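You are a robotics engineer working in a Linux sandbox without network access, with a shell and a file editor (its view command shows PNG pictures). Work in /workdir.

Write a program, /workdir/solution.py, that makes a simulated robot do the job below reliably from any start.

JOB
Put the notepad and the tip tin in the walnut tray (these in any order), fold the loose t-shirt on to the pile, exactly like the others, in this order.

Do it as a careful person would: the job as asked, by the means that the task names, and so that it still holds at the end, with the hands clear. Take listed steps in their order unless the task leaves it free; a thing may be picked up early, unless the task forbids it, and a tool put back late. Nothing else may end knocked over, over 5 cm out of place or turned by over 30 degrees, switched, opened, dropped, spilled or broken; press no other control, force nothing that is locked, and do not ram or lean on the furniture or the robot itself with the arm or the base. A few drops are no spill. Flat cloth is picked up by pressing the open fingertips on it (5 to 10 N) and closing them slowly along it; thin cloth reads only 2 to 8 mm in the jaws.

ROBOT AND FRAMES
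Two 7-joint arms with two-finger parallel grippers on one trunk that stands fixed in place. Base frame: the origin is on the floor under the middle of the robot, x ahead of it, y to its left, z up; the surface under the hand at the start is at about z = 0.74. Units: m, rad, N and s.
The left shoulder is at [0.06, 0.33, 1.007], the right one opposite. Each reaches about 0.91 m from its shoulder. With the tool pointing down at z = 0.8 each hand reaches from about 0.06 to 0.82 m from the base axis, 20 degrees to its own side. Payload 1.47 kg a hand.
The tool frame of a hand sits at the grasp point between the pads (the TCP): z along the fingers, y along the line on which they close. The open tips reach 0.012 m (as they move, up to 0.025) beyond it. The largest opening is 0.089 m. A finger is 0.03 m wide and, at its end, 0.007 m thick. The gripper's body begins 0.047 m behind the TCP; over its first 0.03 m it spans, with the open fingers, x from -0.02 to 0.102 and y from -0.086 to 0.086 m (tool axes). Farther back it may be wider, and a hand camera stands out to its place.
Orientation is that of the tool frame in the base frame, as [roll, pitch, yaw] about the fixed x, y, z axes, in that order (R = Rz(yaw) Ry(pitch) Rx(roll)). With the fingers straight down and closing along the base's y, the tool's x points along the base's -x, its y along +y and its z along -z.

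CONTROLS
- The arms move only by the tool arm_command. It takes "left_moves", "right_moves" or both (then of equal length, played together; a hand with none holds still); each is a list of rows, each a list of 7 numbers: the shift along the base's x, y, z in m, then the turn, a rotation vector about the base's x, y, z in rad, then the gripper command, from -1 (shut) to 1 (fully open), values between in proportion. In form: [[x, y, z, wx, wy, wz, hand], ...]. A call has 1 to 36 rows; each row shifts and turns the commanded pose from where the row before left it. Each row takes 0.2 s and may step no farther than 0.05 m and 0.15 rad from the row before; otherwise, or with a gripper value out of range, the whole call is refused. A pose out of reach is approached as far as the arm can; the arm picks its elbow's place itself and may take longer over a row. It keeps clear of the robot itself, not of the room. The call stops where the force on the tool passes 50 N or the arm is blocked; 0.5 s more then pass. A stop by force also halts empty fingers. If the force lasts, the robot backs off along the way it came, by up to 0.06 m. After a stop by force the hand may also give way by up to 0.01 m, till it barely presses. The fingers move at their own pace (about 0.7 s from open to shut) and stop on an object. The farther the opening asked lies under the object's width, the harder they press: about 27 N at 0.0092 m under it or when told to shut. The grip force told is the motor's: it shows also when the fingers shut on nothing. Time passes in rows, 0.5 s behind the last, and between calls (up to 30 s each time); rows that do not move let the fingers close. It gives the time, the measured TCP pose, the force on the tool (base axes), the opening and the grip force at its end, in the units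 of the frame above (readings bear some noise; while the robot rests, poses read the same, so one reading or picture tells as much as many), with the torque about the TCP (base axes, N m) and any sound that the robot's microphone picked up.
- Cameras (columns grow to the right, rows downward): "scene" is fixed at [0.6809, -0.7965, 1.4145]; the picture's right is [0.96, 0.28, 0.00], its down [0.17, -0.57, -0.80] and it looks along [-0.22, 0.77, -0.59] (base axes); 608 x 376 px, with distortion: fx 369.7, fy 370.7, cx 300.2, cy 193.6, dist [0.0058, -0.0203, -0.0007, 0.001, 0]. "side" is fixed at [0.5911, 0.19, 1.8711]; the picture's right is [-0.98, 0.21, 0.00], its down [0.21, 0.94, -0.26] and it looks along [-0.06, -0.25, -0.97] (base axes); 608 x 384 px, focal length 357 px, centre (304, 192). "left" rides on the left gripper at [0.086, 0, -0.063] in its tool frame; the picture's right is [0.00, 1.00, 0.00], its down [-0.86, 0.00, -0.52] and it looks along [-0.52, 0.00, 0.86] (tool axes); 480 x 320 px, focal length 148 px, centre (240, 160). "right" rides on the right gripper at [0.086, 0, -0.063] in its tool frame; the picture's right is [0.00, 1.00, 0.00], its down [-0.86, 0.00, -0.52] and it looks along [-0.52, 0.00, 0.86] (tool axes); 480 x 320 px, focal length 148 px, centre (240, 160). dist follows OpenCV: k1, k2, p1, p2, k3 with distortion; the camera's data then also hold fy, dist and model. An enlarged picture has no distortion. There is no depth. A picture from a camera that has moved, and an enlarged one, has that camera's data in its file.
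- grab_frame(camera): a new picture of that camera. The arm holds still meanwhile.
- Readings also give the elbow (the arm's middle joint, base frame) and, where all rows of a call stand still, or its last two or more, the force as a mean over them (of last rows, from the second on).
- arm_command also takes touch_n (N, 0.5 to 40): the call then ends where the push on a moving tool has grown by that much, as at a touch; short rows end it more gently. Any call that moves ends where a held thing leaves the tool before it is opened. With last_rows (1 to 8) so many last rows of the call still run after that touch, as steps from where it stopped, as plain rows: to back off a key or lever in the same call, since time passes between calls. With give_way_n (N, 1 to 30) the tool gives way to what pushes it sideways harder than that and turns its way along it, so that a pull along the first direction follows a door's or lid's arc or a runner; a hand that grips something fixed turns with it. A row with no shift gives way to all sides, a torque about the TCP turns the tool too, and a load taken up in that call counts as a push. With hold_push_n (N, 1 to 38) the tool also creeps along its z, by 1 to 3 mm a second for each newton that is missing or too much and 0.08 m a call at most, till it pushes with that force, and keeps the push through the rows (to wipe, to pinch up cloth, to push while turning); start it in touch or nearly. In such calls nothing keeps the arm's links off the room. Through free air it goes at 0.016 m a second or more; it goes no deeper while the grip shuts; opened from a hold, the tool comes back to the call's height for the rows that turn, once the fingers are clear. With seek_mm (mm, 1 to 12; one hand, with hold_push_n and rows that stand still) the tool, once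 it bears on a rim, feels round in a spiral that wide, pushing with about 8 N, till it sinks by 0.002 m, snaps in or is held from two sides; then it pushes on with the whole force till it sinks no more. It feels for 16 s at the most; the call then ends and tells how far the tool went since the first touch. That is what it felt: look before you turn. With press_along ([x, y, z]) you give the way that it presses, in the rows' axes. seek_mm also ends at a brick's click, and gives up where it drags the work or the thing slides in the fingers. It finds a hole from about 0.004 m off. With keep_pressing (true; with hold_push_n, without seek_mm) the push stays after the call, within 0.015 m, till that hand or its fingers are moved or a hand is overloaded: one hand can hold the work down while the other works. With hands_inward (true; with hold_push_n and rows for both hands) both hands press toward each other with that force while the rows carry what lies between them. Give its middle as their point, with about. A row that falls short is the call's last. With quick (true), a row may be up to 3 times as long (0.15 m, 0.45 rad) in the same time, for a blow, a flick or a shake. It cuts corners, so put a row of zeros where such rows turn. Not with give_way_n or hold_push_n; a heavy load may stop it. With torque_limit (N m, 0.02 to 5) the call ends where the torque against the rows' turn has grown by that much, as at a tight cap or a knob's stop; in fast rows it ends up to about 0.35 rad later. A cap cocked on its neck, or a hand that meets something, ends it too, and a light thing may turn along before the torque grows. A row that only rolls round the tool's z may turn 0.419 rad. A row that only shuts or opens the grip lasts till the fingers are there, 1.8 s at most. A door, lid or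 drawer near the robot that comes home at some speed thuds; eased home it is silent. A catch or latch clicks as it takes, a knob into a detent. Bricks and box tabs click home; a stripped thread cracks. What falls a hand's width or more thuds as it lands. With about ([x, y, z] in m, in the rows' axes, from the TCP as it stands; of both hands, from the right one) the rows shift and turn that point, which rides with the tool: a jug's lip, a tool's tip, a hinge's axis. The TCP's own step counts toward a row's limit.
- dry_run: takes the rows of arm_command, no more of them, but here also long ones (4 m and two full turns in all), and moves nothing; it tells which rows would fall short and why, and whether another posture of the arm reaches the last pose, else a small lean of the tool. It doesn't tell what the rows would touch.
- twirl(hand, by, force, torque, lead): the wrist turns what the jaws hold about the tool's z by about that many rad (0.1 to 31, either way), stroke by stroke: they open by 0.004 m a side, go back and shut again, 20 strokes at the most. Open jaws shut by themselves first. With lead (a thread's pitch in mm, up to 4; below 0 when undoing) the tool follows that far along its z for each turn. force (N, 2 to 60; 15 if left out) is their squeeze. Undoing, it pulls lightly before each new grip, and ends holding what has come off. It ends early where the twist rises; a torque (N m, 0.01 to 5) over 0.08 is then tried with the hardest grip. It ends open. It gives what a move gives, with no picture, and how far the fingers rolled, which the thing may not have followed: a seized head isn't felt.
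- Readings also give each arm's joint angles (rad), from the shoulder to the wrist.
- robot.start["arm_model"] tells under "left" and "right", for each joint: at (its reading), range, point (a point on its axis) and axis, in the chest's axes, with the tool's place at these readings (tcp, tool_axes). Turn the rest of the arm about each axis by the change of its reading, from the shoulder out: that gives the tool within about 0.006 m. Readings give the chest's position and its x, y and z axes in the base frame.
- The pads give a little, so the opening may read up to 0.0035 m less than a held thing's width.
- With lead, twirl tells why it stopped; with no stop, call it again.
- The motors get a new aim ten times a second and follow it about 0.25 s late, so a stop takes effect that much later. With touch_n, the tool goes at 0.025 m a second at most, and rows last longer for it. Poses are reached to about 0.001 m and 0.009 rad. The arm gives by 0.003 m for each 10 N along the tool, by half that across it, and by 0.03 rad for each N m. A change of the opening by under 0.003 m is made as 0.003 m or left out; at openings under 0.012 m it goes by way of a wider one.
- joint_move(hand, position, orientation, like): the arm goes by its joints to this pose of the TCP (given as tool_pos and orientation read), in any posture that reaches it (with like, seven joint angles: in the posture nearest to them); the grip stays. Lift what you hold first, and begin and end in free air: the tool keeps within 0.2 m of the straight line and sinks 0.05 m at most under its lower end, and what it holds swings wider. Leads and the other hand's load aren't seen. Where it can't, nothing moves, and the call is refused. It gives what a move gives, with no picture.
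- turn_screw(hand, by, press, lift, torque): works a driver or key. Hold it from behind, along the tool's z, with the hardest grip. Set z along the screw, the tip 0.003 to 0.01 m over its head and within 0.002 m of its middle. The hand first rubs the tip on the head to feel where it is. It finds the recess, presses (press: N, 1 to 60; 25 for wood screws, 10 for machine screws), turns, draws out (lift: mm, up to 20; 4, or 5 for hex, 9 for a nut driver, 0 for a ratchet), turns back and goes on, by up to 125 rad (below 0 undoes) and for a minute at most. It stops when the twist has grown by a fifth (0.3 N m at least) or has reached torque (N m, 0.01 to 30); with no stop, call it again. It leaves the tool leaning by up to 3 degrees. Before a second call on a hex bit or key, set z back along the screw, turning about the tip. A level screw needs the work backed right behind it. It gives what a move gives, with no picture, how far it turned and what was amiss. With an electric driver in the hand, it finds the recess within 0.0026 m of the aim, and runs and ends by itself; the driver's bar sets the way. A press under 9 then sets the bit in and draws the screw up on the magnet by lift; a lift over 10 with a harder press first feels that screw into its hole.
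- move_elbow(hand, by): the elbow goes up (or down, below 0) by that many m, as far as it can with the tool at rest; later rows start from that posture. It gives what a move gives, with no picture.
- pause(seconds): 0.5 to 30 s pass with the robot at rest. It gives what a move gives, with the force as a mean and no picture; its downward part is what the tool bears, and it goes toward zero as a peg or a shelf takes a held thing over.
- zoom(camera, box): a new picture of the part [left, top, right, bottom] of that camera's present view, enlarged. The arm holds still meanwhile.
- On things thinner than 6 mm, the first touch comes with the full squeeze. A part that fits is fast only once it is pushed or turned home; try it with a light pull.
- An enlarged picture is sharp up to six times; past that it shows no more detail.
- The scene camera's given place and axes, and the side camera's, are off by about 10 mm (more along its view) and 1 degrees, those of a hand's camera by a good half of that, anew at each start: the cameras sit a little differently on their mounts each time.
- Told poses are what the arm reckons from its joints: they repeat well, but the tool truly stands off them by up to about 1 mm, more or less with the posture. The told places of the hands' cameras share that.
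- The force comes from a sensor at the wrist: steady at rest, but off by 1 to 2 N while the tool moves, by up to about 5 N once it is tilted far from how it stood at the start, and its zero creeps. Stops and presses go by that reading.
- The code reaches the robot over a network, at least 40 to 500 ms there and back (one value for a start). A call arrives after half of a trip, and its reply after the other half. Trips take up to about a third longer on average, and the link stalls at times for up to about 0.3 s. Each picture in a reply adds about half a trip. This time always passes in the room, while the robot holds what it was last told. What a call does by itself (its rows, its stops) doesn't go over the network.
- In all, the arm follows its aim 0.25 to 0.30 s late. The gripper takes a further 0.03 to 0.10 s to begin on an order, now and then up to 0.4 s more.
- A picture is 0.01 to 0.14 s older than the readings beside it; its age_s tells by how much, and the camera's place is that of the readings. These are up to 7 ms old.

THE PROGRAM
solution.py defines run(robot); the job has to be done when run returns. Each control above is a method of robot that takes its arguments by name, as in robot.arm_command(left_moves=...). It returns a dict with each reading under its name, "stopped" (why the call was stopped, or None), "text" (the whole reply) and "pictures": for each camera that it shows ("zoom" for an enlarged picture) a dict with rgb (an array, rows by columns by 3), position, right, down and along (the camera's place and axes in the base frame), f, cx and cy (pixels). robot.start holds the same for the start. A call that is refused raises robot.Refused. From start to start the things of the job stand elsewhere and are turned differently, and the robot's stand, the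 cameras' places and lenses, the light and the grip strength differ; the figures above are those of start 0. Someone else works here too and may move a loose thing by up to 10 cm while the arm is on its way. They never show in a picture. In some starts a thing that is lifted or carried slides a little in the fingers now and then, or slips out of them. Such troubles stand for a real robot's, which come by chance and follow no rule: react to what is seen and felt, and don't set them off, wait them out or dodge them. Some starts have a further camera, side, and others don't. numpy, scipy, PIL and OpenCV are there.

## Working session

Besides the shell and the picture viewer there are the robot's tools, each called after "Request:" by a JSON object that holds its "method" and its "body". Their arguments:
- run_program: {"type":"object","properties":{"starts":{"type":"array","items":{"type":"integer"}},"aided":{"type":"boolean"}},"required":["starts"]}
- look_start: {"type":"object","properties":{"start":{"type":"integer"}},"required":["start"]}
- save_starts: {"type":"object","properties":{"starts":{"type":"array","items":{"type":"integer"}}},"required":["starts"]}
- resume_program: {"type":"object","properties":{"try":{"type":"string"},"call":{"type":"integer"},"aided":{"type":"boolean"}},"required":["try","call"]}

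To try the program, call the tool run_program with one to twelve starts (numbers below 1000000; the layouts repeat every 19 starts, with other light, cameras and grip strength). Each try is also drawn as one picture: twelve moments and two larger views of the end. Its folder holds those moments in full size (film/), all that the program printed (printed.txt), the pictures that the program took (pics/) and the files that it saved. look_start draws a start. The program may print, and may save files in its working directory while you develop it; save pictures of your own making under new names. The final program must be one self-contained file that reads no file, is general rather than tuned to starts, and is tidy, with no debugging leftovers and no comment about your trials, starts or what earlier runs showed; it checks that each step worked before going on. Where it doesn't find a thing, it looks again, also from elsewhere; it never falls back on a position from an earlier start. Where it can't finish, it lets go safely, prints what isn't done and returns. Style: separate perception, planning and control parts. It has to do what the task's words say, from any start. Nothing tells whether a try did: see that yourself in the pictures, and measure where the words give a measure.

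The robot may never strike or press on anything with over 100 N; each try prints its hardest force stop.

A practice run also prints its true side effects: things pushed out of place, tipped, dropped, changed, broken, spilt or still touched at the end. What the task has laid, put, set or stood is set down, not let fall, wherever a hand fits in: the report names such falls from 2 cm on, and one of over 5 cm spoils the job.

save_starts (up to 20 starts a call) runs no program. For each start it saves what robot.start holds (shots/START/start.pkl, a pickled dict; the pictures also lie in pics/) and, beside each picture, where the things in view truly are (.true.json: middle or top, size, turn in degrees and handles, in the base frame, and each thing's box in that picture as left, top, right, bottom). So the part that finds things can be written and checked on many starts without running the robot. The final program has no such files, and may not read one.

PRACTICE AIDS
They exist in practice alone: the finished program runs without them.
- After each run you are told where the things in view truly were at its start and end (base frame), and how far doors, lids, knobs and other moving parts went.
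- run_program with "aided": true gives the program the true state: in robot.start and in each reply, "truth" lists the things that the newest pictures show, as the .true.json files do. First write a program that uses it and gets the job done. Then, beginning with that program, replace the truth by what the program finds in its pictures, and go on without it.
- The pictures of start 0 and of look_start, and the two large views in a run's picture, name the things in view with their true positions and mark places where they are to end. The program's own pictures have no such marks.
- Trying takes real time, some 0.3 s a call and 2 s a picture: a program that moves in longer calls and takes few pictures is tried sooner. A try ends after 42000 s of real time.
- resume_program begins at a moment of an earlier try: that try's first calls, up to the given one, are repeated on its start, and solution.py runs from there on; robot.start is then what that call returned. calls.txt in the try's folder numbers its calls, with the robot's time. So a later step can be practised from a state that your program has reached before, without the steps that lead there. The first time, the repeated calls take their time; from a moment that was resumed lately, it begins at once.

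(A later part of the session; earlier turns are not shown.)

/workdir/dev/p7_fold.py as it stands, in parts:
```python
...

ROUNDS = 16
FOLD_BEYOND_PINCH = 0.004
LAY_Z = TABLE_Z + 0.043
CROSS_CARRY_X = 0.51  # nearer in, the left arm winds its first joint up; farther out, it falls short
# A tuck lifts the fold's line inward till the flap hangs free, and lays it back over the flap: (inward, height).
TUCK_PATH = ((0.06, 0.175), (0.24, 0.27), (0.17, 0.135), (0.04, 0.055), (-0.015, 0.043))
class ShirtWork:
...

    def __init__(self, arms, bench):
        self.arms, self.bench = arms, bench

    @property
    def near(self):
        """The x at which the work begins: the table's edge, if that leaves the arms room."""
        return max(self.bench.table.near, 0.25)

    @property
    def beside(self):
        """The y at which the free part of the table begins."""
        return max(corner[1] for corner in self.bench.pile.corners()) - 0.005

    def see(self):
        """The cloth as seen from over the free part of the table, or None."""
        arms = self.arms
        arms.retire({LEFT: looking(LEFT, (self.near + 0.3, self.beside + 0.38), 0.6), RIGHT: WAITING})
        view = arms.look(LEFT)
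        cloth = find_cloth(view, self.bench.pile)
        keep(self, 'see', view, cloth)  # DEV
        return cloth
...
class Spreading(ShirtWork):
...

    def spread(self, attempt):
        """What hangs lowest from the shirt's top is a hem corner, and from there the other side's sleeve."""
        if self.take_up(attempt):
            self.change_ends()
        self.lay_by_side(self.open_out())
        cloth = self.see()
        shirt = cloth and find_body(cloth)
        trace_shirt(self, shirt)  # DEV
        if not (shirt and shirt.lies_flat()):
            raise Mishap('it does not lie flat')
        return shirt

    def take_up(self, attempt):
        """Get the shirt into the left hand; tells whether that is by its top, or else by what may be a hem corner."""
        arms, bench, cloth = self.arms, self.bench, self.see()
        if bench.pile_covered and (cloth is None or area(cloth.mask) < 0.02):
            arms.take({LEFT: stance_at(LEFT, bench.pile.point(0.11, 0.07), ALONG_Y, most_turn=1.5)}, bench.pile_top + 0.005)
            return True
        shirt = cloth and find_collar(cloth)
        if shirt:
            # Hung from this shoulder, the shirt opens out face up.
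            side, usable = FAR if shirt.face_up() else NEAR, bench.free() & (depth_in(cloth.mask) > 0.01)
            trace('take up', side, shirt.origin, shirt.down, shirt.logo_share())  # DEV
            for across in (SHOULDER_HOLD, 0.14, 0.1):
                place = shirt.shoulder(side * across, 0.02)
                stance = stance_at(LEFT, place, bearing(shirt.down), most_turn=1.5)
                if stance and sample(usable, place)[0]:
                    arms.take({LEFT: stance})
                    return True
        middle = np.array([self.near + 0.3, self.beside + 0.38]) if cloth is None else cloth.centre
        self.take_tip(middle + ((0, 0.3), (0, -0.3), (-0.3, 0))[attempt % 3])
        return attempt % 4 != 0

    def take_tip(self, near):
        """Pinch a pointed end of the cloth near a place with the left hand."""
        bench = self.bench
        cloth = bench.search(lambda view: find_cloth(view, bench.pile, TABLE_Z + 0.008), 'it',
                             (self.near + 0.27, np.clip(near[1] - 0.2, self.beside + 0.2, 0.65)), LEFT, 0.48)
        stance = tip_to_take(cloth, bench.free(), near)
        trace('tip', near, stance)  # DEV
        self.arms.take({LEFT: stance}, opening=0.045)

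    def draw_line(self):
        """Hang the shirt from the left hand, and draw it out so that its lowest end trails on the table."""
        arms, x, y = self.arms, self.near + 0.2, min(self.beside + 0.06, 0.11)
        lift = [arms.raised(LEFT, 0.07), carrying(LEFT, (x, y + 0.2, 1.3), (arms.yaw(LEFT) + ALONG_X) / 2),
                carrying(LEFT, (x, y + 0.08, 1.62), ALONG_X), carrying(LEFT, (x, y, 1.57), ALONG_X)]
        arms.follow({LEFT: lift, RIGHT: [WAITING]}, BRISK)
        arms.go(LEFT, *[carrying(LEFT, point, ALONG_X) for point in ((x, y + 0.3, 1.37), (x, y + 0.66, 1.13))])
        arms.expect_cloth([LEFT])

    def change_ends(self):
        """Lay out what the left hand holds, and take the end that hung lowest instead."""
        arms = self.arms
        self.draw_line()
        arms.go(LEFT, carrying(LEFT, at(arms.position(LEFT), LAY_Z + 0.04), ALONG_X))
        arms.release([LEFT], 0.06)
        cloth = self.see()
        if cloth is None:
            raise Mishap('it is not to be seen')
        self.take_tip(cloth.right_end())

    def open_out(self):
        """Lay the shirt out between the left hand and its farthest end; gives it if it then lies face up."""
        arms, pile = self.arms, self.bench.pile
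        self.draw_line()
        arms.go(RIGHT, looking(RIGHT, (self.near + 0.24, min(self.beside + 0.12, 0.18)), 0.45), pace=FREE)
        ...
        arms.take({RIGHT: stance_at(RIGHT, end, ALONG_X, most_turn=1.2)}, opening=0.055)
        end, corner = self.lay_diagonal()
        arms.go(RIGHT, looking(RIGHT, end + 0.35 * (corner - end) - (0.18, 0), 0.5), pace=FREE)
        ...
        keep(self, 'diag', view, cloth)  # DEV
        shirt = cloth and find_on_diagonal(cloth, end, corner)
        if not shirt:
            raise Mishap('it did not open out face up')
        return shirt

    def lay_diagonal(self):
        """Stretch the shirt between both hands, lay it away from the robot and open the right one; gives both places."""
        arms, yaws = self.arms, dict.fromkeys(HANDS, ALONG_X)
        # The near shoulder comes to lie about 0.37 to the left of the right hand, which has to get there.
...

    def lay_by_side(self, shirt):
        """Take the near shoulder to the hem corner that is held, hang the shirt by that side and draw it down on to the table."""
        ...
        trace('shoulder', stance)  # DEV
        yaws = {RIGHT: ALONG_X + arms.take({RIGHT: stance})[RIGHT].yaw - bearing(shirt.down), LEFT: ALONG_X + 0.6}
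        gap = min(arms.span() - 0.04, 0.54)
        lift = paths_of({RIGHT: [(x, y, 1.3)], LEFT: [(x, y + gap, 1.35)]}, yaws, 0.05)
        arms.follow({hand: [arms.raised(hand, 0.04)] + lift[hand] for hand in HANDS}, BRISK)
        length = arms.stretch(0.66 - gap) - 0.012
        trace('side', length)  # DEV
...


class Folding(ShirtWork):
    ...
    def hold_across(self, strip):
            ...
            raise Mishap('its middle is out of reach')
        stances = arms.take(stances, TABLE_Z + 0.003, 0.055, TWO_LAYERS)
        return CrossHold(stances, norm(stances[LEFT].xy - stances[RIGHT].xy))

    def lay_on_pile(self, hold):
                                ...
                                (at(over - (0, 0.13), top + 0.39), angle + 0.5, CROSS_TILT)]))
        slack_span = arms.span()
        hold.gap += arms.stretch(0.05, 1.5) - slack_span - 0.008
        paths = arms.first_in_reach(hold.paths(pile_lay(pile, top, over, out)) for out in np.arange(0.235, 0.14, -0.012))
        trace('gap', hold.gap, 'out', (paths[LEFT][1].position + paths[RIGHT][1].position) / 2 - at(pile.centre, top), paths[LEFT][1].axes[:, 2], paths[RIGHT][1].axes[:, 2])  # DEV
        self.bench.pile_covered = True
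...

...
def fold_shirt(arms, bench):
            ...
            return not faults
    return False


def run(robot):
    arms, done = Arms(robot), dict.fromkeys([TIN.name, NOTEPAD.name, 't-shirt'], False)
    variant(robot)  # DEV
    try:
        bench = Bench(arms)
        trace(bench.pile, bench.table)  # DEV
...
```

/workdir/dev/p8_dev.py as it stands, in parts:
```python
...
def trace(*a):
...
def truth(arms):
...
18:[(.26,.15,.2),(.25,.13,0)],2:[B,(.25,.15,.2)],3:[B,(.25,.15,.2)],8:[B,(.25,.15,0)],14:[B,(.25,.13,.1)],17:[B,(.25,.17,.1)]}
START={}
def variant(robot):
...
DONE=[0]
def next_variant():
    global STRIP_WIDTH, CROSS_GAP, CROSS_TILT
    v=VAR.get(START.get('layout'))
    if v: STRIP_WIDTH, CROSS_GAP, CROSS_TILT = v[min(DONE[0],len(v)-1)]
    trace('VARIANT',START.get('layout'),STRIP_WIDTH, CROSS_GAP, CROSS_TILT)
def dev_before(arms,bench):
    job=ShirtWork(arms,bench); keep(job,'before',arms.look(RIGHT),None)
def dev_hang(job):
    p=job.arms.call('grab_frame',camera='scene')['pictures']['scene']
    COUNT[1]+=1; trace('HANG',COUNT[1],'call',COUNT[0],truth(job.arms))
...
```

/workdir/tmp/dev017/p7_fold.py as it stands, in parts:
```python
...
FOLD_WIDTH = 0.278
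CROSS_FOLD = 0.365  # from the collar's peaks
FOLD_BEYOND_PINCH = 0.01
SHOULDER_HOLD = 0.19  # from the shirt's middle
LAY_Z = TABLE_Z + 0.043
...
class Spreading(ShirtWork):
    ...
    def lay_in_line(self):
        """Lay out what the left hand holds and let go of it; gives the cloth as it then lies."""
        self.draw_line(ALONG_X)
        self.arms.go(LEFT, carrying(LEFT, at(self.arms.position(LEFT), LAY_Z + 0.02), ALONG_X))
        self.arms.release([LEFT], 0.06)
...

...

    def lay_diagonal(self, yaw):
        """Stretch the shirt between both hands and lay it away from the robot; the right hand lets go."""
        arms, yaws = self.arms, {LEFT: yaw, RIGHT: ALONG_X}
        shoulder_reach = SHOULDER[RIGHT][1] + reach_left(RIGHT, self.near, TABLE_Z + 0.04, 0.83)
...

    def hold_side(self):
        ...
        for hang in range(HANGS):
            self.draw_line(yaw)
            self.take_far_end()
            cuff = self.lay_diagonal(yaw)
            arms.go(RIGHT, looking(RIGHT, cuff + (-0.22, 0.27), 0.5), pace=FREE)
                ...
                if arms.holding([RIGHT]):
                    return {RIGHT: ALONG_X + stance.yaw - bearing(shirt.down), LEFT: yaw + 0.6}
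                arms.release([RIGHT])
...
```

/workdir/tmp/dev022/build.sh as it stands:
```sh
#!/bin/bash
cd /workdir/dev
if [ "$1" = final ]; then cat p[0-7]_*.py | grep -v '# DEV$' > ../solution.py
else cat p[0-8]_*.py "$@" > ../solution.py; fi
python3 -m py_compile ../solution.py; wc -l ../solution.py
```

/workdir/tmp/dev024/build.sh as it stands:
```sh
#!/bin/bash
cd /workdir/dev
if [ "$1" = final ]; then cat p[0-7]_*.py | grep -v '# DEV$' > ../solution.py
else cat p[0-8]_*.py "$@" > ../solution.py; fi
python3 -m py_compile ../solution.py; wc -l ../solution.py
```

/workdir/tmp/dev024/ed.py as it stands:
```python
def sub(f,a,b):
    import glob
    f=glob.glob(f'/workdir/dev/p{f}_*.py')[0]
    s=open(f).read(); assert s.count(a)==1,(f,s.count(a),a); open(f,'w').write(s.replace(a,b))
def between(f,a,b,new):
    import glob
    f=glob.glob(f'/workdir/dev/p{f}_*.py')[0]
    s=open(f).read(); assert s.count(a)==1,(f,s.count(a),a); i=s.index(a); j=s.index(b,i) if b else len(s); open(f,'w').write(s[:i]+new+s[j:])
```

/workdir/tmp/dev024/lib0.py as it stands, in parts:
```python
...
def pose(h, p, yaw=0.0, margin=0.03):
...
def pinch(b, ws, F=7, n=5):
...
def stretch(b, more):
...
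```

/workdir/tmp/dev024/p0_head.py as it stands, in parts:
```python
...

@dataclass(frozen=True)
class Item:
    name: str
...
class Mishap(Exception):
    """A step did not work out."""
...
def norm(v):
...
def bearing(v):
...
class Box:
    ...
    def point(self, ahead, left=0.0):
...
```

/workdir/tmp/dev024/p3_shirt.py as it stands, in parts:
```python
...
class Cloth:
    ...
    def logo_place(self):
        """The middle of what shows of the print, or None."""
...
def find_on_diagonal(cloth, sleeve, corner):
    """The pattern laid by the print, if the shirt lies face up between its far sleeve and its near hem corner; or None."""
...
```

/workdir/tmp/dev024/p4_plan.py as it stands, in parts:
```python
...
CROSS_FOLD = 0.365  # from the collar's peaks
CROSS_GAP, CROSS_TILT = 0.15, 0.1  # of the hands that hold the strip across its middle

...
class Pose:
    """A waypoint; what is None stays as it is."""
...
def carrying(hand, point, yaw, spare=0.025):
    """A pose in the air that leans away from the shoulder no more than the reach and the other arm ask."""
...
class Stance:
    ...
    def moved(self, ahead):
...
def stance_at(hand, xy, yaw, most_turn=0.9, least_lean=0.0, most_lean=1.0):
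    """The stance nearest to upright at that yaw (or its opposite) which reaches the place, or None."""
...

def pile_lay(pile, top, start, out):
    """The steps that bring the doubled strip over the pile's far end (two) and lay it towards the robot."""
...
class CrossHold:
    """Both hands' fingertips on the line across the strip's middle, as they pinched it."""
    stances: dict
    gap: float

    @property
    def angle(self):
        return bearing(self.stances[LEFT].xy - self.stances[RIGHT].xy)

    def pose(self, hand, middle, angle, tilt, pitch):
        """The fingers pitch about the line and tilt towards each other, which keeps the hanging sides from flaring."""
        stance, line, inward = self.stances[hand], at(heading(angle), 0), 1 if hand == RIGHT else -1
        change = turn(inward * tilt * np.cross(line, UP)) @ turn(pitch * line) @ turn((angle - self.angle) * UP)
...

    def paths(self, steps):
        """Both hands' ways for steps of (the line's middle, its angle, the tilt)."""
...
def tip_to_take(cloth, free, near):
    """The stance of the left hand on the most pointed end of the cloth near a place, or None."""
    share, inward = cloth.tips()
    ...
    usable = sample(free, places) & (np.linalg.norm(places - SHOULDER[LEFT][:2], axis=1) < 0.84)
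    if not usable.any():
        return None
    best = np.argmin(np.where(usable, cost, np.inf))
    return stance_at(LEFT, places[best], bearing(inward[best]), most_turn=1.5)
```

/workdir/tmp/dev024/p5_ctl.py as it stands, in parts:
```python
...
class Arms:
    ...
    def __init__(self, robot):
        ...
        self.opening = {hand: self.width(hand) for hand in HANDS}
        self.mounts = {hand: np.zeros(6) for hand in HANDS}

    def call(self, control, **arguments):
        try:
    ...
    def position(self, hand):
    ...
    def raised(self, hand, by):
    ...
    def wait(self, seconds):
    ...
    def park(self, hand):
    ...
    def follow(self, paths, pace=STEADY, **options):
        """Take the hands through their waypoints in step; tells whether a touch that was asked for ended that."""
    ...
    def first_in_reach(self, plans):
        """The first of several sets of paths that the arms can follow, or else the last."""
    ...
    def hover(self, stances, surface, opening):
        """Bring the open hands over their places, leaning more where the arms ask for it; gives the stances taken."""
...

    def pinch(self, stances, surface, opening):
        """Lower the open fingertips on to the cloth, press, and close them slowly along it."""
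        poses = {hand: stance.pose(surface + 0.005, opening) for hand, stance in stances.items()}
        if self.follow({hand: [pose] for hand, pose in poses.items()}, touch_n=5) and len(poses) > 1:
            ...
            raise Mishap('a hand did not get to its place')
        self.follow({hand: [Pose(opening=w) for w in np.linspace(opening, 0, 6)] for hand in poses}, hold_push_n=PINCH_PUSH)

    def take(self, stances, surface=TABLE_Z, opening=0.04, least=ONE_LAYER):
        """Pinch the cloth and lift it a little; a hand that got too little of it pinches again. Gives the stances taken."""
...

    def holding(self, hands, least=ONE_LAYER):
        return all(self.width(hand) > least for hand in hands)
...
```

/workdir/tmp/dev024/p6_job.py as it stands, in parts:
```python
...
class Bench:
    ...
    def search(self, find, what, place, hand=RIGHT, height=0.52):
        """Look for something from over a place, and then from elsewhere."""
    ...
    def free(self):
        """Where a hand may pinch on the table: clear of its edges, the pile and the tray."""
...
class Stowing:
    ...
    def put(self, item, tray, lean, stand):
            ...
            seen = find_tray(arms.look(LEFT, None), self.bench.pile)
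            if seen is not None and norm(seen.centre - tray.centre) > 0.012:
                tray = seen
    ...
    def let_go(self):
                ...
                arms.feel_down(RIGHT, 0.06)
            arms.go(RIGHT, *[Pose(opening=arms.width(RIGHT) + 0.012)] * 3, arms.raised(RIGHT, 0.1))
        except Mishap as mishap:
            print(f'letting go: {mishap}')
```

View /workdir/tmp/b.png

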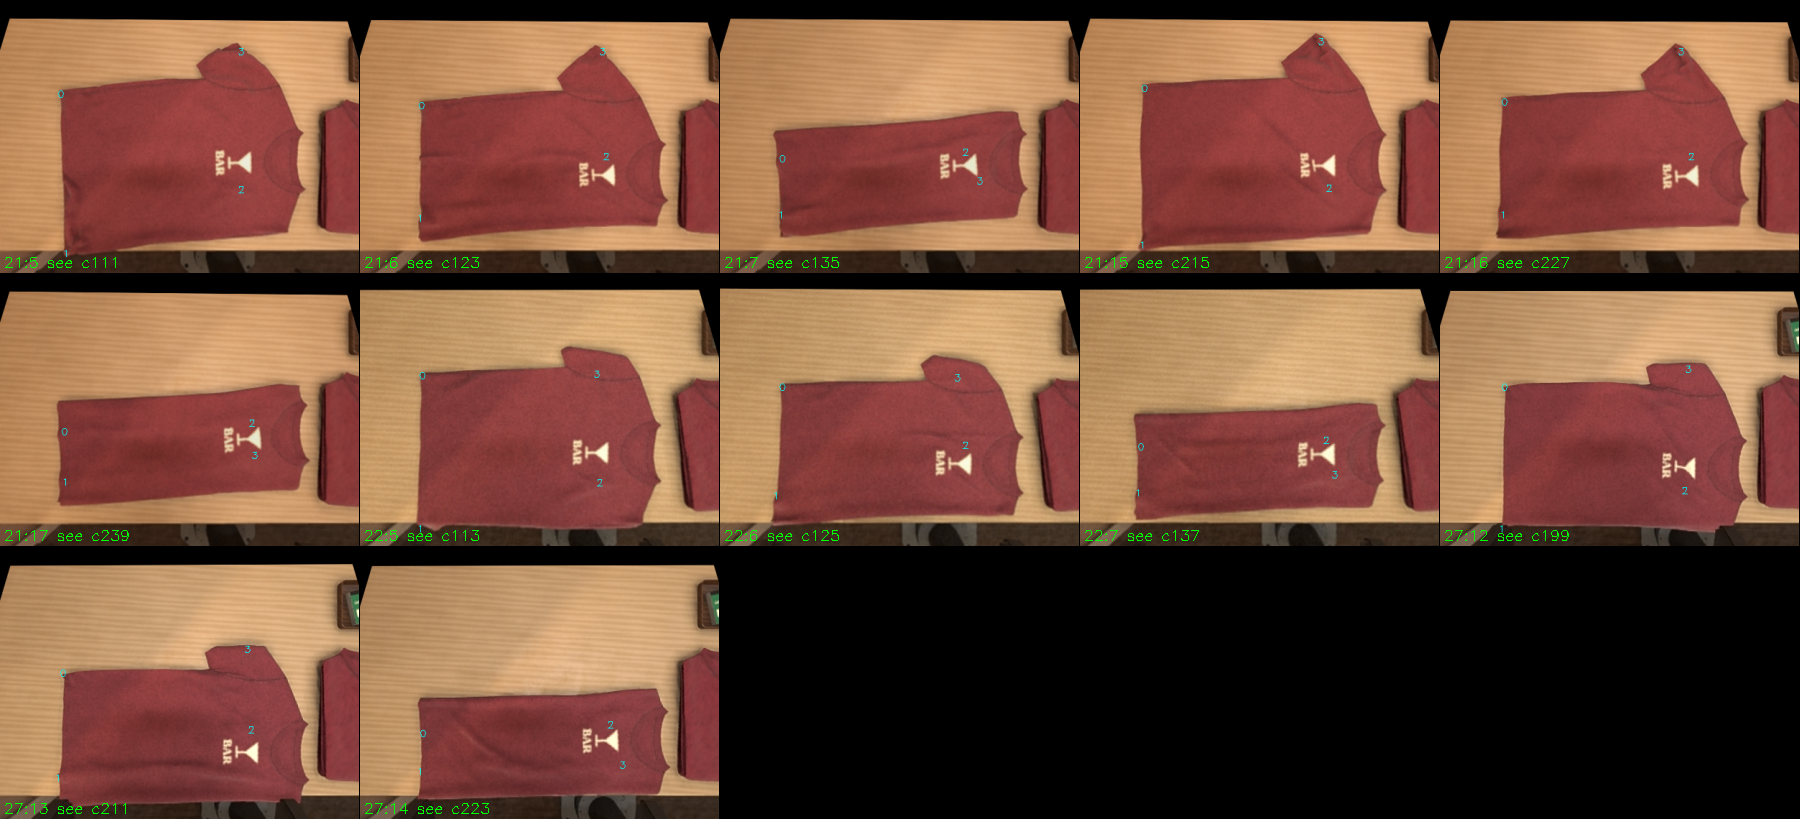

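View /workdir/tmp/a.png

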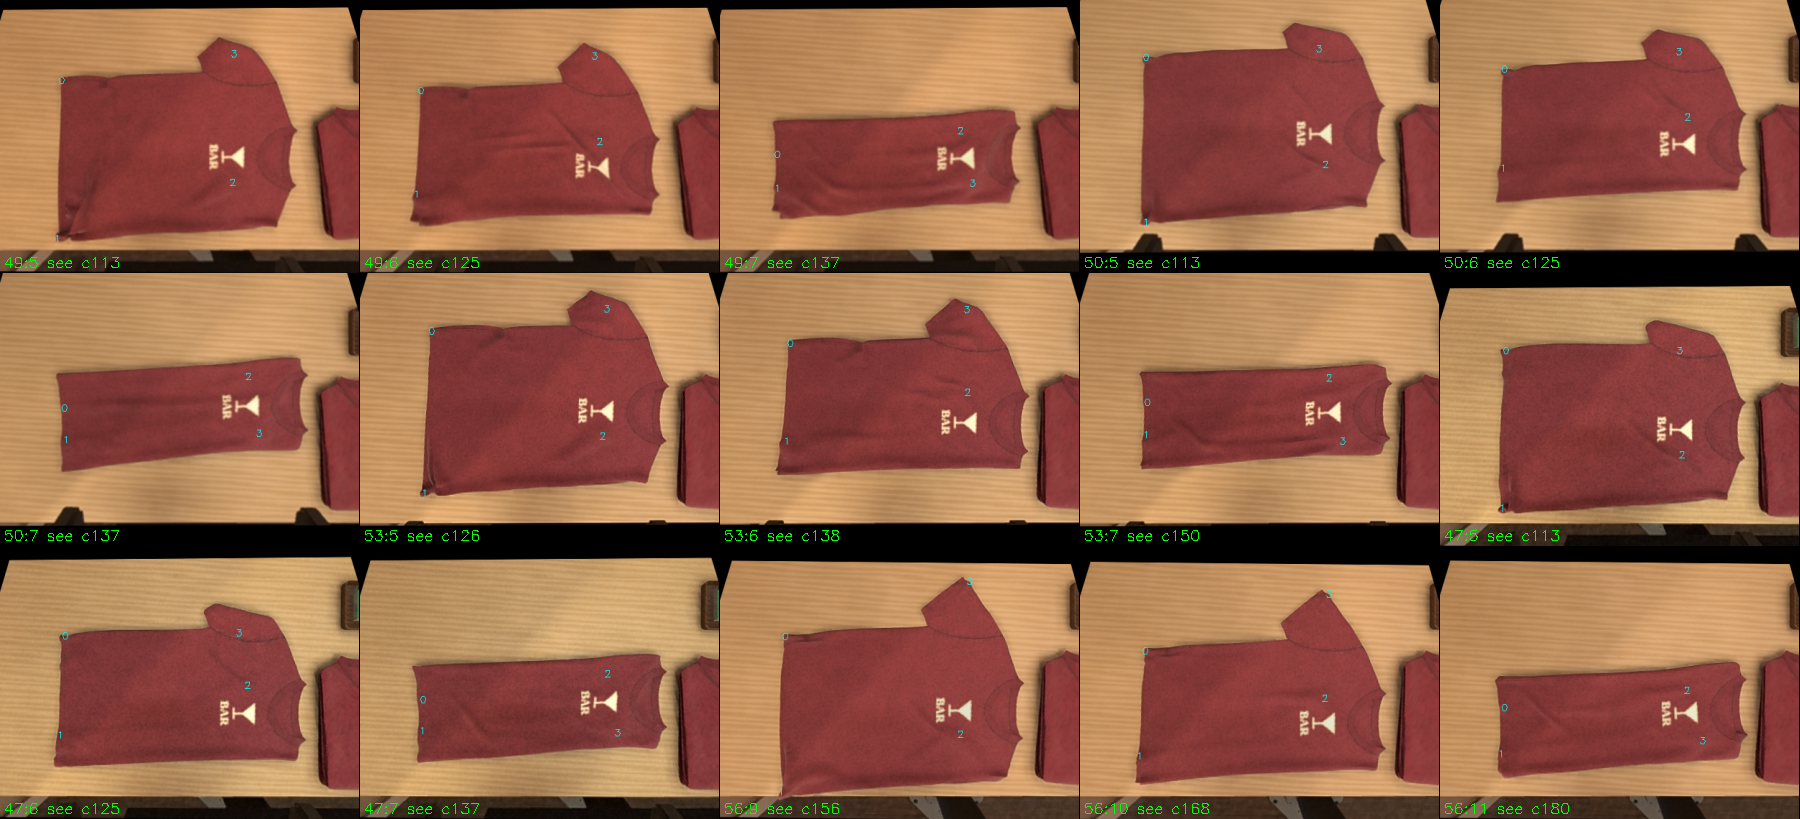

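```bash
cd /workdir; cat > tmp/yw.py <<'E'
import re,sys,glob
for run in sys.argv[1:]:
  for d in sorted(glob.glob(f'/workdir/runs/{run}_start*')):
    seq=[]; L=open(d+'/log.txt').read().split('\n')
    for i,l in enumerate(L):
        if re.match(r'    tip \[',l): seq.append('tip%s'%(re.search(r'yaw=([-\d.]{1,5})',l) or [0,'None'])[1])
        elif l.startswith('    take up'): seq.append('shoulder'+l.split()[2])
        elif re.match(r'    KEEP \d+ after',l): seq.append('|pile|')
        elif l.startswith('    diagonal'): seq.append('D%.2f'%float(l.split()[1]))
        elif re.match(r'    KEEP \d+ diag',l):
            m=re.search(r"'own_corners': (\[\[.*?\]\])",l); seq.append('k'+l.split()[1])
            if m:
                c=eval(m[1]); seq.append('L%d'%max(range(4),key=lambda k:c[k][1]))
        elif l.startswith('    shoulder'): seq.append('OK')
        elif 'MISHAP' in l: seq.append('['+l[11:34]+']')
    print(d.split('/')[-1],' '.join(seq))
E
python3 tmp/yw.py 019 022 024
```

```text
019_start0 tip1.372 D0.78 k3 L1 OK [a hand did not get to i] [a hand did not get to i] [a hand does not get alo]
019_start1 tip1.241 D0.79 k3 L1 OK |pile|
019_start10 tip1.113 D0.74 k3 L1 D0.75 k4 L1 D0.77 k5 L1 OK [the second tuck spoilt ] tip-1.36 D0.79 k12 L1 OK |pile|
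019_start13 tip0.617 D0.74 k3 L1 D0.78 k4 L1 OK |pile|
019_start14 tip1.182 D0.74 k3 L1 D0.68 k4 L1 D0.60 k5 L1 [it does not open out] tip-0.55 [a move ended early (sto] tip0.560 [a move ended early (sto]
019_start17 tip0.852 D0.73 k3 L1 D0.69 k4 L1 D0.71 k5 L1 [it does not open out] tip0.928 tip-0.68 [a move ended early (sto] tip-0.69 D0.84 k10 L1 D0.83 k11 L1 [it does not open out]
019_start18 tip1.258 D0.79 k3 L1 OK |pile|
019_start2 tip0.989 D0.80 k3 L1 OK |pile|
019_start3 tip1.124 D0.77 k3 L1 OK [a hand does not get alo] tip-1.89 [a hand does not get alo] tip0.332 D0.71 k15 L2 [the left hand is not at]
019_start5 tip0.628 D0.77 k3 L1 OK |pile|
019_start7 tip1.104 D0.78 k3 L1 OK [the cloth could not be ] tip-1.65 [a hand does not get alo] tip0.852 D0.68 k13 L2 [the left hand is not at]
019_start8 tip1.234 D0.76 k3 L1 OK [the cloth could not be ] tip-1.16 D0.69 k11 L2 D0.72 k12 L2 D0.71 k13 L2 [it does not open out]
022_start19 tip1.372 D0.74 k4 L1 D0.73 k5 L1 D0.75 k6 L1 OK [it does not lie flat] [it does not lie flat]
022_start20 tip1.273 D0.74 k4 L1 D0.79 k5 L1 OK [it does not lie flat] [it does not lie flat]
022_start21 tip0.973 D0.77 k4 L1 OK |pile| |pile| [forced redo] tip-0.66 D0.76 k14 L1 OK |pile| |pile|
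022_start22 tip1.092 D0.78 k4 L1 OK |pile| |pile| [forced redo] tip-0.83 D0.79 k14 L1 OK [the first tuck spoilt i]
022_start24 tip0.679 D0.73 k4 L1 D0.78 k5 L1 OK [the first tuck spoilt i] [it does not lie flat] tip-1.29 D0.79 k14 L1 OK |pile| |pile| [forced redo]
022_start26 tip1.141 D0.77 k4 L1 OK |pile| |pile| [forced redo] tip-1.14 D0.79 k14 L1 D0.77 k15 L1 OK |pile| |pile|
022_start27 tip1.226 D0.77 k4 L1 OK [the second tuck spoilt ] tip-0.36 tip-1.70 D0.77 k11 L1 OK |pile| |pile| [forced redo]
022_start29 tip1.120 D0.78 k4 L1 OK |pile| |pile| [forced redo] tip-0.88 D0.77 k14 L1 OK |pile| |pile|
022_start32 tip0.636 D0.79 k4 L1 OK |pile| |pile| [forced redo] tip-0.22 D0.75 k14 L1 D0.74 k15 L1 D0.73 k16 L1 tip-1.15 tip-1.92 D0.71 k20 L1 D0.70 k21 L1 D0.71 k22 L1 [late]
022_start33 tip1.182 D0.77 k4 L1 OK |pile| |pile| [forced redo] tip-1.05 D0.77 k15 L1 tip0.472 tip-1.11 D0.75 k19 L1 [late]
022_start35 tip1.076 D0.76 k4 L1 OK |pile| |pile| [forced redo] tip-1.08 D0.79 k14 L1 OK |pile| |pile|
022_start36 tip0.871 D0.77 k4 L1 tip-0.92 tip-0.96 D0.69 k8 L2 tip1.105 D0.63 k11 L0 tip1.373 tip-1.47 D0.73 k15 L0 [it does not open out]
024_start40 tip1.028 D0.72 k4 L1 [it did not open out fac] tip-1.64 tip-1.87 D0.76 k8 L1 [it did not open out fac] tip-0.25 tip0.702 D0.74 k12 L2 [it did not open out fac]
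024_start41 tip1.112 D0.76 k4 L1 OK [the cloth could not be ]
024_start42 tip1.154 D0.71 k4 L1 [it did not open out fac] tip-0.65 tip-0.70 D0.68 k8 L1 [it did not open out fac] tip-1.33 tip-1.75 D0.76 k12 L0 [it did not open out fac]
024_start44 tip1.000 D0.73 k4 L1 [it did not open out fac] tip-0.58 tip-1.78 D0.77 k8 L1 [it did not open out fac] shoulder-1 tip-1.34 [a move ended early (sto]
024_start46 tip1.258 D0.73 k4 L1 [it did not open out fac] tip-0.77 tip0.887 D0.75 k8 L1 OK [it does not lie flat]
024_start47 tip0.900 D0.78 k4 L1 OK [a hand does not get alo]
024_start49 tip0.857 D0.78 k4 L1 OK |pile|
024_start50 tip1.036 D0.78 k4 L1 OK |pile|
024_start52 tip1.188 [a move ended early (sto] tip1.225 tip2.101 D0.62 k6 L3 [it did not open out fac] tip-0.90 tip-0.58 D0.76 k10 L2 [it did not open out fac]
024_start53 tip1.499 D0.78 k4 L1 OK |pile|
024_start55 tip0.944 D0.75 k4 L1 [it did not open out fac] tip0.866 tip-1.19 D0.76 k8 L0 [it did not open out fac]
024_start56 tip1.280 D0.75 k4 L1 [it did not open out fac] tip-1.17 tip-1.72 D0.78 k8 L1 OK |pile|
```

```bash
cd /workdir; cat > tmp/ed13.py <<'E'
import sys; sys.path.insert(0,'/workdir/dev')
from ed import *
# --- control: pinch together, count the pinches
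between(5,'    def pinch(self','        poses = {hand: stance.pose(surface + 0.005','''    def pinch(self, stances, surface, opening, push):
        """Lower the open fingertips on to the cloth, press, and close them slowly along it."""
''')
sub(5,'hold_push_n=PINCH_PUSH)','hold_push_n=push)')
between(5,'    def take(self','    def holding(','''    def take(self, stances, surface=TABLE_Z, opening=0.04, least=ONE_LAYER, alike=False, push=PINCH_PUSH):
        """Pinch the cloth and lift it a little; gives the stances taken.

        A hand that got too little of it pinches again. That gathers more cloth, so if they are to hold alike, both do.
        """
        planned = self.hover(stances, surface, opening)
        taken, hands = dict(planned), list(planned)
        for self.repinches, ahead in enumerate((0, 0) if alike else (0, 0, 0.01, -0.01)):
            taken.update({hand: planned[hand].moved(ahead if hand == LEFT else -ahead) for hand in hands})
            if self.repinches:
                self.follow({hand: [Pose(opening=opening)] * 3 + [taken[hand].pose(surface + 0.035, opening)] for hand in hands})
            self.pinch({hand: taken[hand] for hand in hands}, surface, opening, push)
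            self.follow({hand: [self.raised(hand, 0.02)] for hand in hands})
            if self.holding(hands, least):
                return taken
            hands = [hand for hand in hands if alike or not self.holding([hand], least)]
        raise Mishap('the cloth could not be pinched')

''')
sub(5,'''        self.mounts = {hand: np.zeros(6) for hand in HANDS}
''','''        self.mounts = {hand: np.zeros(6) for hand in HANDS}
        self.repinches = 0  # how often the latest hold had to be taken again
''')
# --- planning
sub(4,"CROSS_GAP, CROSS_TILT = 0.15, 0.1  # of the hands that hold the strip across its middle","CROSS_GAP, CROSS_TILT, CROSS_OPENING, CROSS_PUSH = 0.15, 0.1, 0.055, 8.0  # of the hands that hold the strip across its middle")
between(4,'def pile_lay(','@dataclass\nclass CrossHold','''def pile_lay(pile, top, start, out, hanging):
    """The steps that bring the doubled strip over the pile's far end (two) and lay it towards the robot."""
    angle, end = pile.yaw + np.pi / 2, 0.17 - hanging
    steps = ((out, hanging + 0.038, 1), (min(out, 0.22), hanging + 0.008, 1), (end + 0.057, 0.06, 0.5), (end, 0.02, 0))
    return ([(at((start + pile.point(0.1)) / 2 - (0, 0.07), top + hanging + 0.053), angle - 0.2, CROSS_TILT)]
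            + [(at(pile.point(ahead), top + z), angle, share * CROSS_TILT) for ahead, z, share in steps])


''')
sub(4,'''    stances: dict
    gap: float

    @property
    def angle(self):''','''    stances: dict
    gap: float
    hanging: float  # how much of the collar's half is left outside the fingers

    @property
    def middle(self):
        return (self.stances[LEFT].xy + self.stances[RIGHT].xy) / 2

    @property
    def angle(self):''')
sub(4,'''    def paths(self, steps):''','''    def lift(self, top, hurry):
        """The steps that raise the strip till it hangs doubled; the more hurry, the sooner it moves to the right."""
        y = self.middle[1]
        return [(at(self.middle, TABLE_Z + 0.085), self.angle, 0),
                (at((CROSS_CARRY_X, min(y - 0.05, 0.22) - hurry), 1.025), self.angle + 0.1, CROSS_TILT / 2),
                (at((CROSS_CARRY_X, min(y - 0.13, 0.13) - hurry), top + self.hanging + 0.053), self.angle + 0.5, CROSS_TILT)]

    def paths(self, steps):''')
sub(7,"CROSS_CARRY_X = 0.51  # nearer in, the left arm winds its first joint up; farther out, it falls short\n","")
sub(4,"CROSS_FOLD = 0.365  # from the collar's peaks\n","CROSS_FOLD = 0.365  # from the collar's peaks\nCROSS_CARRY_X = 0.51  # nearer in, the left arm winds its first joint up; farther out, it falls short\n")
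sub(4,'"""The stance of the left hand on the most pointed end of the cloth near a place, or None."""','"""The most pointed end of the cloth near a place, and the bearing from there into the cloth."""')
sub(4,'''    if not usable.any():
        return None
    best = np.argmin(np.where(usable, cost, np.inf))
    return stance_at(LEFT, places[best], bearing(inward[best]), most_turn=1.5)''','''    if not usable.any():
        raise Mishap('it is out of reach')
    best = np.argmin(np.where(usable, cost, np.inf))
    return places[best], bearing(inward[best])''')
# --- folding
between(7,"        stances = arms.take(stances, TABLE_Z + 0.003","        slack_span =",'''        stances = arms.take(stances, TABLE_Z + 0.003, CROSS_OPENING, TWO_LAYERS, alike=True, push=CROSS_PUSH)
        gathered = CROSS_OPENING / 2 * (1 + 0.73 * arms.repinches)
        return CrossHold(stances, norm(stances[LEFT].xy - stances[RIGHT].xy), CROSS_FOLD - gathered)

    def lay_on_pile(self, hold):
        """Lift the strip so that it hangs doubled, turn it, and lay it on the pile from the far end."""
        arms, pile, top = self.arms, self.bench.pile, self.bench.pile_top
        arms.follow(arms.first_in_reach(hold.paths(hold.lift(top, hurry)) for hurry in (0, 0.03, 0.06)))
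        over = np.array([CROSS_CARRY_X, min(hold.middle[1], 0.28)])
''')
sub(7,"hold.paths(pile_lay(pile, top, over, out)) for out in np.arange(0.235, 0.14, -0.012))","hold.paths(pile_lay(pile, top, over, out, hold.hanging))\n                                    for out in np.arange(0.235, 0.14, -0.012))")
sub(7,"trace('gap', hold.gap,","trace('gap', hold.gap, 'hanging', hold.hanging,")
# --- spreading
between(7,'    def spread(self','        cloth = self.see()\n        shirt = cloth and find_body','''    def __init__(self, arms, bench):
        super().__init__(arms, bench)
        self.trailing_yaw = ALONG_X  # at which the left hand's hold trails to the right with its pinched face up

    def spread(self, attempt):
        """What hangs lowest from the shirt's top is a hem corner, and from there the other side's sleeve."""
        by_shoulder = self.take_shoulder()
        if not by_shoulder:
            self.take_any_tip(attempt)
        if by_shoulder or attempt % 4:
            self.change_ends()
        for side in FACE_UP_TRIES if by_shoulder else HEAP_TRIES:
            trace('TRY', side, self.trailing_yaw)  # DEV
            shirt = self.open_out(side * self.trailing_yaw)
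            if shirt:
                break
        else:
            raise Mishap('it did not open out face up')
        self.lay_by_side(shirt, self.trailing_yaw if TURN_BACK else side * self.trailing_yaw)
''')
between(7,'    def take_up(self','        if bench.pile_covered and','''    def take_shoulder(self):
        """Take the shirt by a shoulder with the left hand, if one is to be seen; tells whether it was."""
        arms, bench, cloth = self.arms, self.bench, self.see()
        self.last_seen = cloth
''')
between(7,'        middle = np.array([self.near + 0.3, self.beside + 0.38]) if cloth','    def take_tip(','''        return False

    def take_any_tip(self, attempt):
        """Take a pointed end, each time on another side of the cloth."""
        middle = np.array([self.near + 0.3, self.beside + 0.38]) if self.last_seen is None else self.last_seen.centre
        self.take_tip(middle + ((0, 0.3), (0, -0.3), (-0.3, 0))[attempt % 3])

''')
between(7,'        stance = tip_to_take(','        arms.go(LEFT, *[carrying(LEFT, point','''        place, inward = tip_to_take(cloth, bench.free(), near)
        stance = self.arms.take({LEFT: stance_at(LEFT, place, inward, most_turn=1.5)}, opening=0.045)[LEFT]
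        trace('tip', near, stance, 'inward', inward)  # DEV
        self.trailing_yaw = ALONG_X if np.cos(stance.yaw - inward) < 0 else -ALONG_X

    def draw_line(self, yaw):
        """Hang the shirt from the left hand, and draw it out so that its lowest end trails on the table."""
        arms, x, y = self.arms, self.near + 0.2, min(self.beside + 0.06, 0.11)
        lift = [arms.raised(LEFT, 0.07), carrying(LEFT, (x, y + 0.2, 1.3), (arms.yaw(LEFT) + yaw) / 2),
                carrying(LEFT, (x, y + 0.08, 1.62), yaw), carrying(LEFT, (x, y, 1.57), yaw)]
        arms.follow({LEFT: lift, RIGHT: [WAITING]}, BRISK)
        dev_top(self)  # DEV
        arms.wait(1.5)
        dev_top(self)  # DEV
''')
sub(7,"carrying(LEFT, point, ALONG_X) for point in ((x, y + 0.3","carrying(LEFT, point, yaw) for point in ((x, y + 0.3")
sub(7,"        self.draw_line()\n        arms.go(LEFT, carrying","        self.draw_line(ALONG_X)\n        arms.go(LEFT, carrying")
sub(7,"    def open_out(self):","    def open_out(self, yaw):")
sub(7,"        self.draw_line()\n        arms.go(RIGHT, looking","        self.draw_line(yaw)\n        arms.go(RIGHT, looking")
sub(7,"self.lay_diagonal()","self.lay_diagonal(yaw)")
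sub(7,'''        shirt = cloth and find_on_diagonal(cloth, end, corner)
        if not shirt:
            raise Mishap('it did not open out face up')
        return shirt
''','''        logo = cloth and cloth.logo_place()
        if cloth is None or norm(corner - end) < 0.68 or (logo is not None and norm(logo - corner) < 0.4):
            raise Mishap('it is not held by a hem corner')
        return find_on_diagonal(cloth, end, corner)
''')
sub(7,"    def lay_diagonal(self):","    def lay_diagonal(self, yaw):")
sub(7,"arms, yaws = self.arms, dict.fromkeys(HANDS, ALONG_X)","arms, yaws = self.arms, {LEFT: yaw, RIGHT: ALONG_X}")
sub(7,"    def lay_by_side(self, shirt):","    def lay_by_side(self, shirt, yaw):")
sub(7,"LEFT: ALONG_X + 0.6}","LEFT: yaw + 0.6}")
sub(7,'''        arms.follow({hand: [arms.raised(hand, 0.04)] + lift[hand] for hand in HANDS}, BRISK)
        length = arms.stretch(0.66''','''        half = {hand: carrying(hand, (arms.position(hand) + lift[hand][0].position) / 2 + 0.02 * UP, (arms.yaw(hand) + yaws[hand]) / 2)
                for hand in HANDS}
        arms.follow({hand: [arms.raised(hand, 0.04), half[hand]] + lift[hand] for hand in HANDS}, BRISK)
        length = arms.stretch(0.66''')
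sub(7,"ROUNDS = 16\n","ROUNDS = 16\nHEAP_TRIES, FACE_UP_TRIES, TURN_BACK = (-1, -1, 1), (1, -1, 1), True\n")
# --- stowing
sub(6,"if seen is not None and norm(seen.centre - tray.centre) > 0.012:","if seen is not None and 0.012 < norm(seen.centre - tray.centre) < 0.13:")
sub(6,'''arms.raised(RIGHT, 0.1))
        except Mishap as mishap:''','''arms.raised(RIGHT, 0.1))
            arms.park(RIGHT)
        except Mishap as mishap:''')
# --- dev
between(8,'B=(.25','START={}','''A,B,C,D=(.15,.1,.075,8.),(.15,.1,.055,14.),(.135,.05,.075,8.),(.135,.05,.055,14.)
VAR={0:([A,D],0),1:([B,C],1),2:([C,B],0),3:([D,A],1),5:([A,D],1),7:([B,C],0),8:([C,B],1),10:([D,A],0),13:([A,D],0),14:([B,C],1),16:([C,B],1),17:([D,A],0)}
''')
between(8,'def next_variant','def dev_before','''def next_variant():
    global CROSS_GAP, CROSS_TILT, CROSS_OPENING, CROSS_PUSH, TURN_BACK
    v=VAR.get(START.get('layout'))
    if v: (CROSS_GAP, CROSS_TILT, CROSS_OPENING, CROSS_PUSH), TURN_BACK = v[0][min(DONE[0],len(v[0])-1)], v[1]
    trace('VARIANT',START.get('layout'),CROSS_GAP, CROSS_TILT, CROSS_OPENING, CROSS_PUSH, TURN_BACK)
def dev_top(job):
    p=job.arms.call('grab_frame',camera='scene')['pictures']['scene']; t=truth(job.arms)
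    COUNT[1]+=1; trace('TOP',COUNT[1],'call',COUNT[0],t and (np.array(t['own_corners'])-job.arms.position(LEFT)).round(3).tolist())
''')
E
python3 tmp/ed13.py && dev/build.sh && sed -n '/^class Spreading/,/^class Folding/p' dev/p7_fold.py | head -90; python3 tmp/mock.py 2>&1 | tail -20
```

```text
1673 ../solution.py
class Spreading(ShirtWork):
    """Brings the shirt to lie flat and face up, with its hem to the left."""

    def __init__(self, arms, bench):
        super().__init__(arms, bench)
        self.trailing_yaw = ALONG_X  # at which the left hand's hold trails to the right with its pinched face up

    def spread(self, attempt):
        """What hangs lowest from the shirt's top is a hem corner, and from there the other side's sleeve."""
        by_shoulder = self.take_shoulder()
        if not by_shoulder:
            self.take_any_tip(attempt)
        if by_shoulder or attempt % 4:
            self.change_ends()
        for side in FACE_UP_TRIES if by_shoulder else HEAP_TRIES:
            trace('TRY', side, self.trailing_yaw)  # DEV
            shirt = self.open_out(side * self.trailing_yaw)
            if shirt:
                break
        else:
            raise Mishap('it did not open out face up')
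        self.lay_by_side(shirt, self.trailing_yaw if TURN_BACK else side * self.trailing_yaw)
        cloth = self.see()
        shirt = cloth and find_body(cloth)
        trace_shirt(self, shirt)  # DEV
        if not (shirt and shirt.lies_flat()):
            raise Mishap('it does not lie flat')
        return shirt

    def take_shoulder(self):
        """Take the shirt by a shoulder with the left hand, if one is to be seen; tells whether it was."""
        arms, bench, cloth = self.arms, self.bench, self.see()
        self.last_seen = cloth
        if bench.pile_covered and (cloth is None or area(cloth.mask) < 0.02):
            arms.take({LEFT: stance_at(LEFT, bench.pile.point(0.11, 0.07), ALONG_Y, most_turn=1.5)}, bench.pile_top + 0.005)
            return True
        shirt = cloth and find_collar(cloth)
        if shirt:
            # Hung from this shoulder, the shirt opens out face up.
            side, usable = FAR if shirt.face_up() else NEAR, bench.free() & (depth_in(cloth.mask) > 0.01)
            trace('take up', side, shirt.origin, shirt.down, shirt.logo_share())  # DEV
            for across in (SHOULDER_HOLD, 0.14, 0.1):
                place = shirt.shoulder(side * across, 0.02)
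                stance = stance_at(LEFT, place, bearing(shirt.down), most_turn=1.5)
                if stance and sample(usable, place)[0]:
                    arms.take({LEFT: stance})
                    return True
        return False

    def take_any_tip(self, attempt):
        """Take a pointed end, each time on another side of the cloth."""
        middle = np.array([self.near + 0.3, self.beside + 0.38]) if self.last_seen is None else self.last_seen.centre
        self.take_tip(middle + ((0, 0.3), (0, -0.3), (-0.3, 0))[attempt % 3])

    def take_tip(self, near):
        """Pinch a pointed end of the cloth near a place with the left hand."""
        bench = self.bench
        cloth = bench.search(lambda view: find_cloth(view, bench.pile, TABLE_Z + 0.008), 'it',
                             (self.near + 0.27, np.clip(near[1] - 0.2, self.beside + 0.2, 0.65)), LEFT, 0.48)
        place, inward = tip_to_take(cloth, bench.free(), near)
        stance = self.arms.take({LEFT: stance_at(LEFT, place, inward, most_turn=1.5)}, opening=0.045)[LEFT]
        trace('tip', near, stance, 'inward', inward)  # DEV
        self.trailing_yaw = ALONG_X if np.cos(stance.yaw - inward) < 0 else -ALONG_X

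    def draw_line(self, yaw):
        """Hang the shirt from the left hand, and draw it out so that its lowest end trails on the table."""
        arms, x, y = self.arms, self.near + 0.2, min(self.beside + 0.06, 0.11)
        lift = [arms.raised(LEFT, 0.07), carrying(LEFT, (x, y + 0.2, 1.3), (arms.yaw(LEFT) + yaw) / 2),
                carrying(LEFT, (x, y + 0.08, 1.62), yaw), carrying(LEFT, (x, y, 1.57), yaw)]
        arms.follow({LEFT: lift, RIGHT: [WAITING]}, BRISK)
        dev_top(self)  # DEV
        arms.wait(1.5)
        dev_top(self)  # DEV
        arms.go(LEFT, *[carrying(LEFT, point, yaw) for point in ((x, y + 0.3, 1.37), (x, y + 0.66, 1.13))])
        arms.expect_cloth([LEFT])

    def change_ends(self):
        """Lay out what the left hand holds, and take the end that hung lowest instead."""
        arms = self.arms
        self.draw_line(ALONG_X)
        arms.go(LEFT, carrying(LEFT, at(arms.position(LEFT), LAY_Z + 0.04), ALONG_X))
        arms.release([LEFT], 0.06)
        cloth = self.see()
        if cloth is None:
            raise Mishap('it is not to be seen')
        self.take_tip(cloth.right_end())

    def open_out(self, yaw):
        """Lay the shirt out between the left hand and its farthest end; gives it if it then lies face up."""
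        arms, pile = self.arms, self.bench.pile
t-shirt: on the pile it sticks out, is too wide
  short 102 left 0.002 [ 0.45 -0.08  1.57]
t-shirt: on the pile it sticks out, is too wide
False 255.29999999999706 []
True
Traceback (most recent call last):
  File "/workdir/tmp/mock.py", line 47, in <module>
    SEQ=seq(q+' '+q); print(s.take_up(1),SEQ); s.let_go()
                            ^^^^^^^^^
AttributeError: 'Spreading' object has no attribute 'take_up'. Did you mean: 'take_tip'?
```

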